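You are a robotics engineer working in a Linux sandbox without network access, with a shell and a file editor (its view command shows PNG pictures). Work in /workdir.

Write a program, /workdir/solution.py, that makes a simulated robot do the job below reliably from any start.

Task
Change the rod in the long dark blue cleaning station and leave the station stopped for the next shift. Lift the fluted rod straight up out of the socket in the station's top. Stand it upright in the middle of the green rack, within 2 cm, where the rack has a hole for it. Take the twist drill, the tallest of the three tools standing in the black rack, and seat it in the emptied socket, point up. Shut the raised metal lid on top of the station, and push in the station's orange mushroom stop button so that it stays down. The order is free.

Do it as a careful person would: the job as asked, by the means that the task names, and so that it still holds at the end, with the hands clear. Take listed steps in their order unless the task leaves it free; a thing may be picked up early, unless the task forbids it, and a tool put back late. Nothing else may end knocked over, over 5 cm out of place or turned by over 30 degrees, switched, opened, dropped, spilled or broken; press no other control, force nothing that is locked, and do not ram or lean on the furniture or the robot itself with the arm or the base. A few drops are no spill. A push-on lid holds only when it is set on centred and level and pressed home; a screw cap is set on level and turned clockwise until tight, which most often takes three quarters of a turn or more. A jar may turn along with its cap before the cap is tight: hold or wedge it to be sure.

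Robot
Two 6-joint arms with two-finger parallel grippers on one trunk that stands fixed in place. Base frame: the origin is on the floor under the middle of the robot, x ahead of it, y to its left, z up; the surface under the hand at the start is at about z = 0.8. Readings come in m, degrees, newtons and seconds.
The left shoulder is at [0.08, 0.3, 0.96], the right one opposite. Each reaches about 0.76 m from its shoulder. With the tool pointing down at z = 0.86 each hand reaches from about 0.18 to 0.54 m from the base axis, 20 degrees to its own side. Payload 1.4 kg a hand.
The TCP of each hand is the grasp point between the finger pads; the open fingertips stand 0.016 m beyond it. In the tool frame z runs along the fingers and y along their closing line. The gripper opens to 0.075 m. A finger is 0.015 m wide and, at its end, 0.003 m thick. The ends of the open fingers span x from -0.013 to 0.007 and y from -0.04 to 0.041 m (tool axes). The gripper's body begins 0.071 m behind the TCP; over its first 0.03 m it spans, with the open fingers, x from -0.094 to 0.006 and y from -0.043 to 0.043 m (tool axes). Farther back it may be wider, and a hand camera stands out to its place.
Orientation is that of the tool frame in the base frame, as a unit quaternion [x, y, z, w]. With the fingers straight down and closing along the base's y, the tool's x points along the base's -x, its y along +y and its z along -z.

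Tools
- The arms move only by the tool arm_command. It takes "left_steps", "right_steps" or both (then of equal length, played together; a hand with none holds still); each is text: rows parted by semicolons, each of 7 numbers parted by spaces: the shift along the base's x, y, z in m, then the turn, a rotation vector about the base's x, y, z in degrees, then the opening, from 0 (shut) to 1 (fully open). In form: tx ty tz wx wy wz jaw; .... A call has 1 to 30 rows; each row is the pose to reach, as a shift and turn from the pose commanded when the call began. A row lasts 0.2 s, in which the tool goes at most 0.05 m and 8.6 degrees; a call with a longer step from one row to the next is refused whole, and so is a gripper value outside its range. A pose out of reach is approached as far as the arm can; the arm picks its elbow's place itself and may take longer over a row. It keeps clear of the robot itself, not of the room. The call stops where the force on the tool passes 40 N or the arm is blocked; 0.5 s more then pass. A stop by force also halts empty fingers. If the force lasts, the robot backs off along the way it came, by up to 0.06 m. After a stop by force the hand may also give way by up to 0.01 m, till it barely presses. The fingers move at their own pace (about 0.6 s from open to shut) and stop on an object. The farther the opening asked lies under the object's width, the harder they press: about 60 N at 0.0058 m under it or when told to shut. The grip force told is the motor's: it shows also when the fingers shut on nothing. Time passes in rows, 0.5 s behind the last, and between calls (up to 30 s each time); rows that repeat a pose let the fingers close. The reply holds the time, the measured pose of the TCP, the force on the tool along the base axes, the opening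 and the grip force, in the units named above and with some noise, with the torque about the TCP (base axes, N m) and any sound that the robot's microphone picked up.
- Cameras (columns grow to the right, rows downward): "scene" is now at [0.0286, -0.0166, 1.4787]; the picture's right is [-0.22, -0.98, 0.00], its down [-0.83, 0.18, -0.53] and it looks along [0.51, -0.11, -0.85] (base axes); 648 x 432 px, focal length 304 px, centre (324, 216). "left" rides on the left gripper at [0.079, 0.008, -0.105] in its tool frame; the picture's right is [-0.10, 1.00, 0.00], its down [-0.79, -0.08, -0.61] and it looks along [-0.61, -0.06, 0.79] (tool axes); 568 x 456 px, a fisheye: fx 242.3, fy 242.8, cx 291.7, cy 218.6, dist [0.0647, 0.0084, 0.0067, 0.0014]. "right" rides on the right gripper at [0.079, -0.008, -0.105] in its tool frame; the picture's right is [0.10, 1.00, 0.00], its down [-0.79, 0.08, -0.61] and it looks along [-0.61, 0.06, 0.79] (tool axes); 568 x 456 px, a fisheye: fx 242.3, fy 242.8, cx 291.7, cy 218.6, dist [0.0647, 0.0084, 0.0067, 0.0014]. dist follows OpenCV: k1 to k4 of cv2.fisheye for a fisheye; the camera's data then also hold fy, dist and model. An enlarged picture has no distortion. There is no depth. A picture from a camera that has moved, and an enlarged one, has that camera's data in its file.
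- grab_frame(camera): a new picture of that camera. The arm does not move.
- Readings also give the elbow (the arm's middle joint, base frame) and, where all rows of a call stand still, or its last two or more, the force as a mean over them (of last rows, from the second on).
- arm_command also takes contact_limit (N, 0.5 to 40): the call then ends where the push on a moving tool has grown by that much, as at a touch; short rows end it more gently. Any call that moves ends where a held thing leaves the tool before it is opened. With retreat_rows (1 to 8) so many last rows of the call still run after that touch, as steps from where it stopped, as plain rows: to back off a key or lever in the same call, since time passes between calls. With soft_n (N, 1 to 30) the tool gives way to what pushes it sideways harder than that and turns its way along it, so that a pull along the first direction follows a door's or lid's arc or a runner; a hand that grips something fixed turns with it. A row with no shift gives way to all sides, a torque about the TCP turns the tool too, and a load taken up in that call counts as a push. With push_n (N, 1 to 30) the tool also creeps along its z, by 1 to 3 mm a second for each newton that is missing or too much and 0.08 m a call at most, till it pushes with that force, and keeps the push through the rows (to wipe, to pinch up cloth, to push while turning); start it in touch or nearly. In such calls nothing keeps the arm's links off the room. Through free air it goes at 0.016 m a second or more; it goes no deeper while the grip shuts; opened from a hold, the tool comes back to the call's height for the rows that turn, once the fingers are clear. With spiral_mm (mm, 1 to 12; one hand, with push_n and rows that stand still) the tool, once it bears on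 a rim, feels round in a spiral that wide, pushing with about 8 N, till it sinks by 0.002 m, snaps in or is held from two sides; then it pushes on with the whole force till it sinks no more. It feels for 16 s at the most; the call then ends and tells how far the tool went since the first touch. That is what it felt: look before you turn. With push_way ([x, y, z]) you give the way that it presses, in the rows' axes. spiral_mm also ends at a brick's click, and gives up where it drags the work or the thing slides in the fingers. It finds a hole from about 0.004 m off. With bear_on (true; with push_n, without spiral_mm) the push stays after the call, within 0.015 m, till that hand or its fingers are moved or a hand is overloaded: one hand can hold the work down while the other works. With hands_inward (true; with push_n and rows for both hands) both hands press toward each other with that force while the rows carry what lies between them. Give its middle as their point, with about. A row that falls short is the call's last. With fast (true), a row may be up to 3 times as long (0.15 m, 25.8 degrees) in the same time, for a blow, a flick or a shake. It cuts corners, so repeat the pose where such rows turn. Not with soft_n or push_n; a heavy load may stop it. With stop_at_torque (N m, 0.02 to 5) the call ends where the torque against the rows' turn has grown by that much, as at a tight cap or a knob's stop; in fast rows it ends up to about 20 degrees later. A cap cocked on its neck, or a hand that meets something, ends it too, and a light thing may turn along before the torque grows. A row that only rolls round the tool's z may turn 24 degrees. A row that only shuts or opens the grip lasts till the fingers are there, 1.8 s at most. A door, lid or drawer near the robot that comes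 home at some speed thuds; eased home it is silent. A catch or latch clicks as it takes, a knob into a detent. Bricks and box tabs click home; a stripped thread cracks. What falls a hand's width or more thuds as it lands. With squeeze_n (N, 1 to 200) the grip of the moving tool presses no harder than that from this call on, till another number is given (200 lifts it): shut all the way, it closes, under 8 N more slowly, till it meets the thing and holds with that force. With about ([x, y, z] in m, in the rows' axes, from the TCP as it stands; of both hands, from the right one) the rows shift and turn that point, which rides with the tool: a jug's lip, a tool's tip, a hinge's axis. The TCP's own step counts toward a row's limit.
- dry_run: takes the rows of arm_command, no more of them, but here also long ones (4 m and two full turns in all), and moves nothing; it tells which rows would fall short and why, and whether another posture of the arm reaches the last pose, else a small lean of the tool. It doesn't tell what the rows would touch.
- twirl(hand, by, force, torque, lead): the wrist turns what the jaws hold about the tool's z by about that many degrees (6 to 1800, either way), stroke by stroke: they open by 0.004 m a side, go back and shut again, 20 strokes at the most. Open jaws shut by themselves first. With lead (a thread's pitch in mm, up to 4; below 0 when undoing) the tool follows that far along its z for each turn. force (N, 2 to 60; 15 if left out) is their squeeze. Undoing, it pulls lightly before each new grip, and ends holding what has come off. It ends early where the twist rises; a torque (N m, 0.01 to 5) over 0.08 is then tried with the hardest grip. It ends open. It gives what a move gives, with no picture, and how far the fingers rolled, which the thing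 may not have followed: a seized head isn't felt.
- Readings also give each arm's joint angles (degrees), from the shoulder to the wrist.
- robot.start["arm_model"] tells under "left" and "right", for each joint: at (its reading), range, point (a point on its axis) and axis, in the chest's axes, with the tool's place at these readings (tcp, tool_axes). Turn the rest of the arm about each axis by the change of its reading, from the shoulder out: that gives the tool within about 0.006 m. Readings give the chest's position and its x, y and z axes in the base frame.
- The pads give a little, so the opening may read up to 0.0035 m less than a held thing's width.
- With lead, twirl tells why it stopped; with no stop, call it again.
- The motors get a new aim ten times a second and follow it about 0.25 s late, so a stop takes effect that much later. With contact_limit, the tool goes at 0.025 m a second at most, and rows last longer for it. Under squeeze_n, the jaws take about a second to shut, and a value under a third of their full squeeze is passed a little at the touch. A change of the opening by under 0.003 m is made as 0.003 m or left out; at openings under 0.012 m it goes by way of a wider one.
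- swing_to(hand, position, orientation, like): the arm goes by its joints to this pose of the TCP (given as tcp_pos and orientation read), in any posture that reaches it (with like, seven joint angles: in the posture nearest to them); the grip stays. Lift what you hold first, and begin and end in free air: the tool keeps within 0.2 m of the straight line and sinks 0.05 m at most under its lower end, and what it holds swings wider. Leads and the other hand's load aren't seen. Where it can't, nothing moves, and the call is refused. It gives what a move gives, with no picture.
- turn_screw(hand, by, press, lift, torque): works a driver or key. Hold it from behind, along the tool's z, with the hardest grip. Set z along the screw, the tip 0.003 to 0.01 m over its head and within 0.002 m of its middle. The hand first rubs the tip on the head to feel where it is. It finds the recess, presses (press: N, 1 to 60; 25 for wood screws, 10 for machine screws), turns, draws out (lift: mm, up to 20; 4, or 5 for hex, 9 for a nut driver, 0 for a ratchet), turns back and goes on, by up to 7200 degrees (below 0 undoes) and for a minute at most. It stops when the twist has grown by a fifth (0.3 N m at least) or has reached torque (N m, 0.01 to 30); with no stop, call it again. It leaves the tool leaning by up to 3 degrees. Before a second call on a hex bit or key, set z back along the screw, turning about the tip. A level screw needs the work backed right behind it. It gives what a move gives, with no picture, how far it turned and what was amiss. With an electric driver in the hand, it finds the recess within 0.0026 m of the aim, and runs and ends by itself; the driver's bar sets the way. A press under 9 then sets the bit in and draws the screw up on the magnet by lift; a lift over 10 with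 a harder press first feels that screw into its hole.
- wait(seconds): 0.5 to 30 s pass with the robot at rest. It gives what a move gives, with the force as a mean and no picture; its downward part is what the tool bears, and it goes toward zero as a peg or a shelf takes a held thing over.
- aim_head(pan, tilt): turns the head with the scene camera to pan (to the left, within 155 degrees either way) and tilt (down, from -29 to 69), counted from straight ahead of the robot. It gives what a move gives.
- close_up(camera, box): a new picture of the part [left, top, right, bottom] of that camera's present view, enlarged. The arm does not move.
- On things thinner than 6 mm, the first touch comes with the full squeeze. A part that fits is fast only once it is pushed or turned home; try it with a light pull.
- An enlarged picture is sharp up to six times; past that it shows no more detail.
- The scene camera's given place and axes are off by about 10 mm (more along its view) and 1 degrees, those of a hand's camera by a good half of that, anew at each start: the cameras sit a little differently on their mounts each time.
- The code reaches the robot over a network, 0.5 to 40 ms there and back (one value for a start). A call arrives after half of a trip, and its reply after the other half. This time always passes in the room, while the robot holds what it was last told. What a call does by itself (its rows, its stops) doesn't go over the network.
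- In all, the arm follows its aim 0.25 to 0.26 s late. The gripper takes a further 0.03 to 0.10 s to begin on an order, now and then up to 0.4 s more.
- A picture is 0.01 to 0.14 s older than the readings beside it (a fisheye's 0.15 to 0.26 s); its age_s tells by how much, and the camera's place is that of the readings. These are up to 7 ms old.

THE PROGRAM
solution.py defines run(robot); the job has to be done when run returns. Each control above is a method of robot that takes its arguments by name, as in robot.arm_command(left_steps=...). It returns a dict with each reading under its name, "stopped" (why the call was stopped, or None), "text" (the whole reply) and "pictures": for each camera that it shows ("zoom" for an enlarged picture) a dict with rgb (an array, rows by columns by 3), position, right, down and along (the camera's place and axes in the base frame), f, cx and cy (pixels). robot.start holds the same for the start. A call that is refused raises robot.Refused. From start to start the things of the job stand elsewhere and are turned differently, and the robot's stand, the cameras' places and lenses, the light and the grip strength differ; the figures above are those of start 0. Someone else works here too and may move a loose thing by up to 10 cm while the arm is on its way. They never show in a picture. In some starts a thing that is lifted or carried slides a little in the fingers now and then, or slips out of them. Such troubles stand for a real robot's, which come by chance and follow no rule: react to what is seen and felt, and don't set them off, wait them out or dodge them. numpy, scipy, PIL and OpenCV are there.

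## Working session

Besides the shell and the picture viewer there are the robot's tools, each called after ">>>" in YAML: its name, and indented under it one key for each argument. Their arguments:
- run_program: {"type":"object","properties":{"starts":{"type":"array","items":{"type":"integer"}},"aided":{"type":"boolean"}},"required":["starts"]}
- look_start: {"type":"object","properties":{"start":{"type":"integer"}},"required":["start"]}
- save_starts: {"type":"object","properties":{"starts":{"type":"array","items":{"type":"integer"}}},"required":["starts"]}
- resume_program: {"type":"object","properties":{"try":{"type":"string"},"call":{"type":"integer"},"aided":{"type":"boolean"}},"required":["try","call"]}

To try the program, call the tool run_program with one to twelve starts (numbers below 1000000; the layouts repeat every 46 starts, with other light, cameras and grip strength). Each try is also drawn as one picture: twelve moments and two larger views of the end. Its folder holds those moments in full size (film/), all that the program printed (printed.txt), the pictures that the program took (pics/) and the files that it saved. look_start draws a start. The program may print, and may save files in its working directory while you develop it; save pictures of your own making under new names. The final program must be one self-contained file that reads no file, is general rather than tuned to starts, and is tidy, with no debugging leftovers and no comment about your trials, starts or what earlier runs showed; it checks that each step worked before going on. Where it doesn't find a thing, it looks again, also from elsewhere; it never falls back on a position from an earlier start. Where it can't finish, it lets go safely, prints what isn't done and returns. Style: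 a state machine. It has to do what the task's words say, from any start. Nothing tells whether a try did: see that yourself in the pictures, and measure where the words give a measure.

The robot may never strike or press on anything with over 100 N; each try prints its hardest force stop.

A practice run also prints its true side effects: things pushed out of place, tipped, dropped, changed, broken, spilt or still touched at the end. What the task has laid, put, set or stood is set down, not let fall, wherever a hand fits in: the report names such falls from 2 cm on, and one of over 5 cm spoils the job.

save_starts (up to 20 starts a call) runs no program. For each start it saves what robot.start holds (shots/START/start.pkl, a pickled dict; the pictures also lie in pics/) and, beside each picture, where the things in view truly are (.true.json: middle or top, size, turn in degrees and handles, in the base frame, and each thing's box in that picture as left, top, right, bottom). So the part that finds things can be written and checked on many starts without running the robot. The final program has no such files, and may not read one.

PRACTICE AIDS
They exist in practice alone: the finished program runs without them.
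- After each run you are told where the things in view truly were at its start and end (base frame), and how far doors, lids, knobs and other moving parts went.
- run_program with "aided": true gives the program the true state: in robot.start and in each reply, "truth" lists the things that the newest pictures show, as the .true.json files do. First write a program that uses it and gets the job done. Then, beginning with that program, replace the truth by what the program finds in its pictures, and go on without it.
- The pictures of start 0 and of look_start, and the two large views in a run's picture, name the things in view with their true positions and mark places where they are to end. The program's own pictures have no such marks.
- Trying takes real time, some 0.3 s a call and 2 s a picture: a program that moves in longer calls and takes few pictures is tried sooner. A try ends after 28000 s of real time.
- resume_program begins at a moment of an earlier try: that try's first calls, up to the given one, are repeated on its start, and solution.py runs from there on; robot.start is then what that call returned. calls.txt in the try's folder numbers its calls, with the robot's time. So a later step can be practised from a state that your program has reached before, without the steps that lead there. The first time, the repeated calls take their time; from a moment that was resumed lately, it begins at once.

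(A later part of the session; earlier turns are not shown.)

View /workdir/runs/048_start267/film.png

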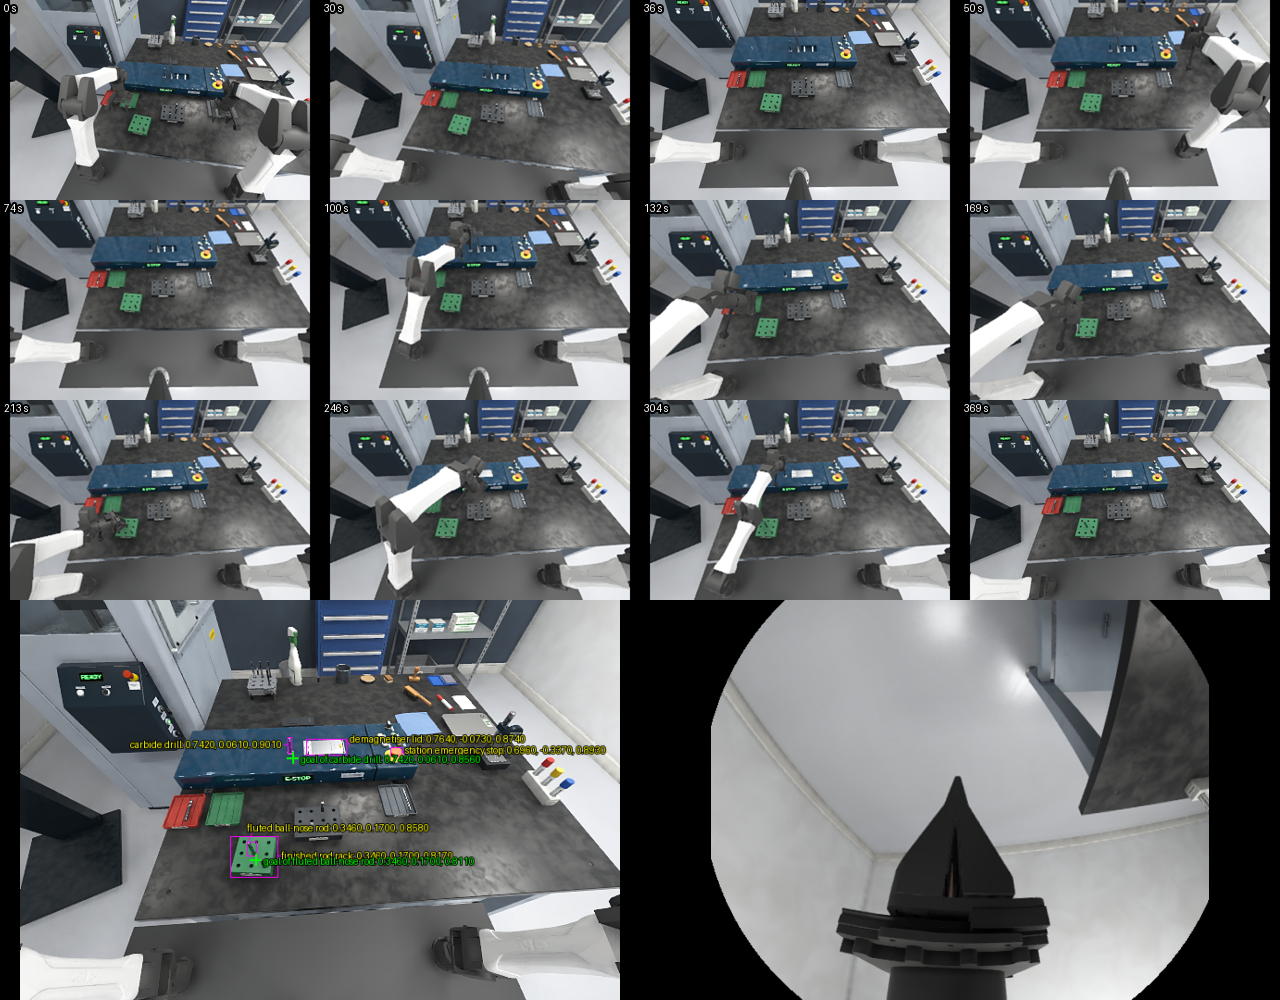

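View /workdir/runs/048_start263/film.png

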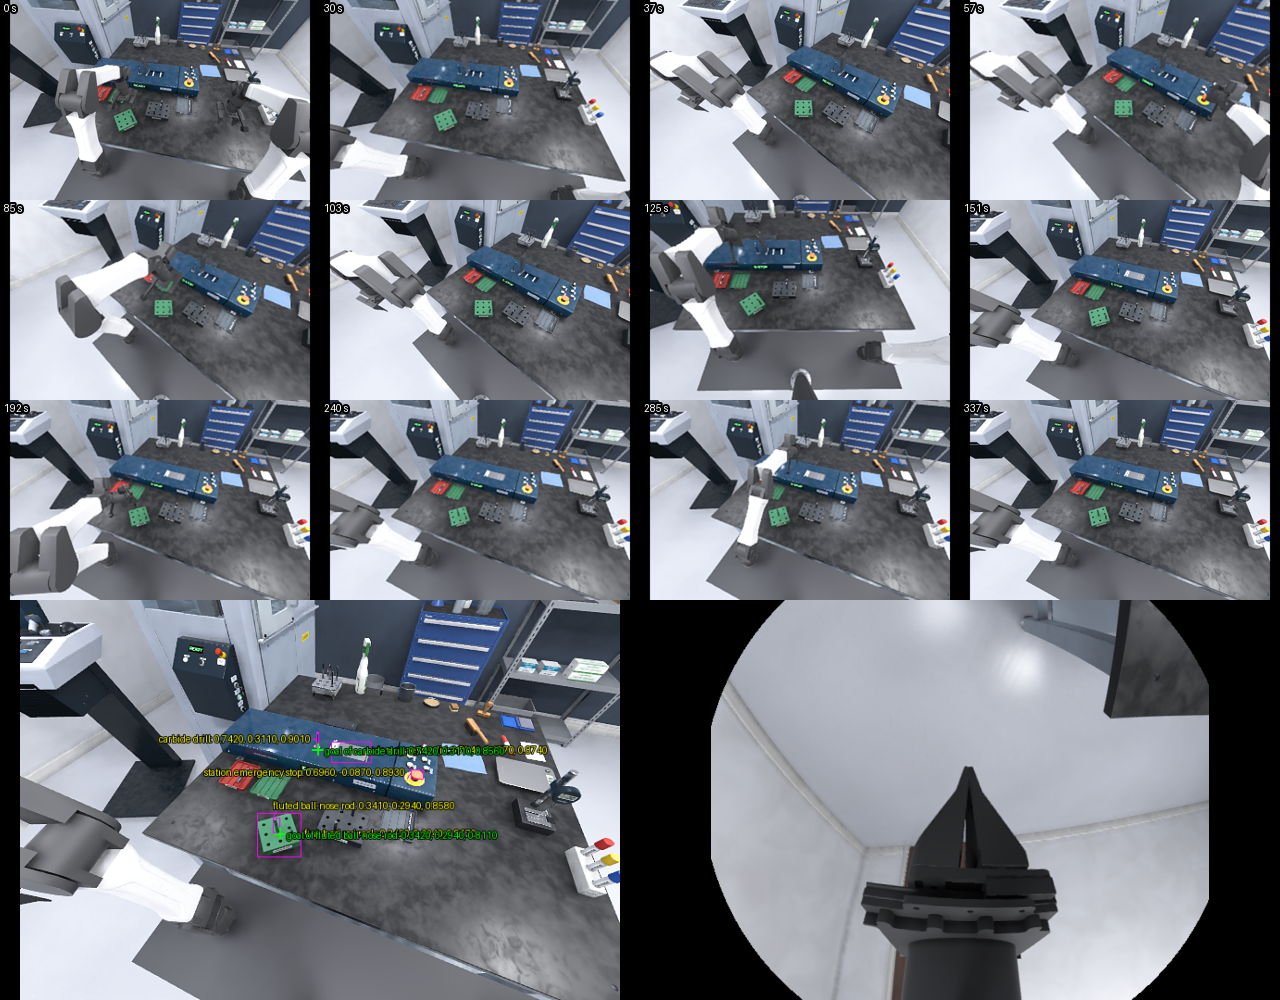

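```bash
cd /workdir; cmp solution.py runs/048_start263/solution.py && echo same; grep -n -i "DBG\|truth\|open(\|pickle\|/workdir\|start [0-9]\|trial\|earlier run" solution.py; grep -c "#" solution.py; grep -n "^ *#" solution.py | cut -c1-170; cat runs/048_start*/printed.txt | cut -c1-120
```

```text
same
327:        trial = view.project(frame(points) + some[:, None])
328:        change = smooth.sample(trial + normals * blur) - smooth.sample(trial - normals * blur)
329:        scores.append(np.sqrt(np.maximum(contrast(change), 0) * view.shows(trial)).mean(1))
338:        def misses(trial):
339:            return np.sum((view.project(trial(points)) - found) * normals, 1) * seen
15
17:# The arm: shoulder, link lengths, joint ranges, stiffness (N m / rad) and friction as an angle,
18:# which at the shoulder grows with each metre of reach.
30:# The reach left unused where there is a choice, since a straight arm's friction reads as a great force.
33:# The way from which each joint comes to a fine position, and how far it draws back to do so.
230:# The racks: spacing of the holes, their bore and chamfer, and the height of the top.
233:# The station: height of its top, the ring round the socket, the stop button with its disc, and the
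234:# socket's place as seen from that button along the station's own axes.
244:# Colour blends that tell a thing from its surroundings.
250:# How far a frame may be off along and about its own axes.
1024:# Balls (x, y, z, radius in the tool frame) that cover the camera, its stalk, the gripper and the fingers.
1202:    # ---- getting about ----
1274:    # ---- looking ----
1354:    # ---- handling rods ----
1522:    # ---- picking up a rod that has fallen ----
1657:    # ---- the states ----
inspect: the three tools in the black rack were not told apart
take_piece: the socket was lost from view
set_piece: the left arm was stopped: stopped in row 7 (left hand): the force on the tool passed its limit at 40 N (the r
```

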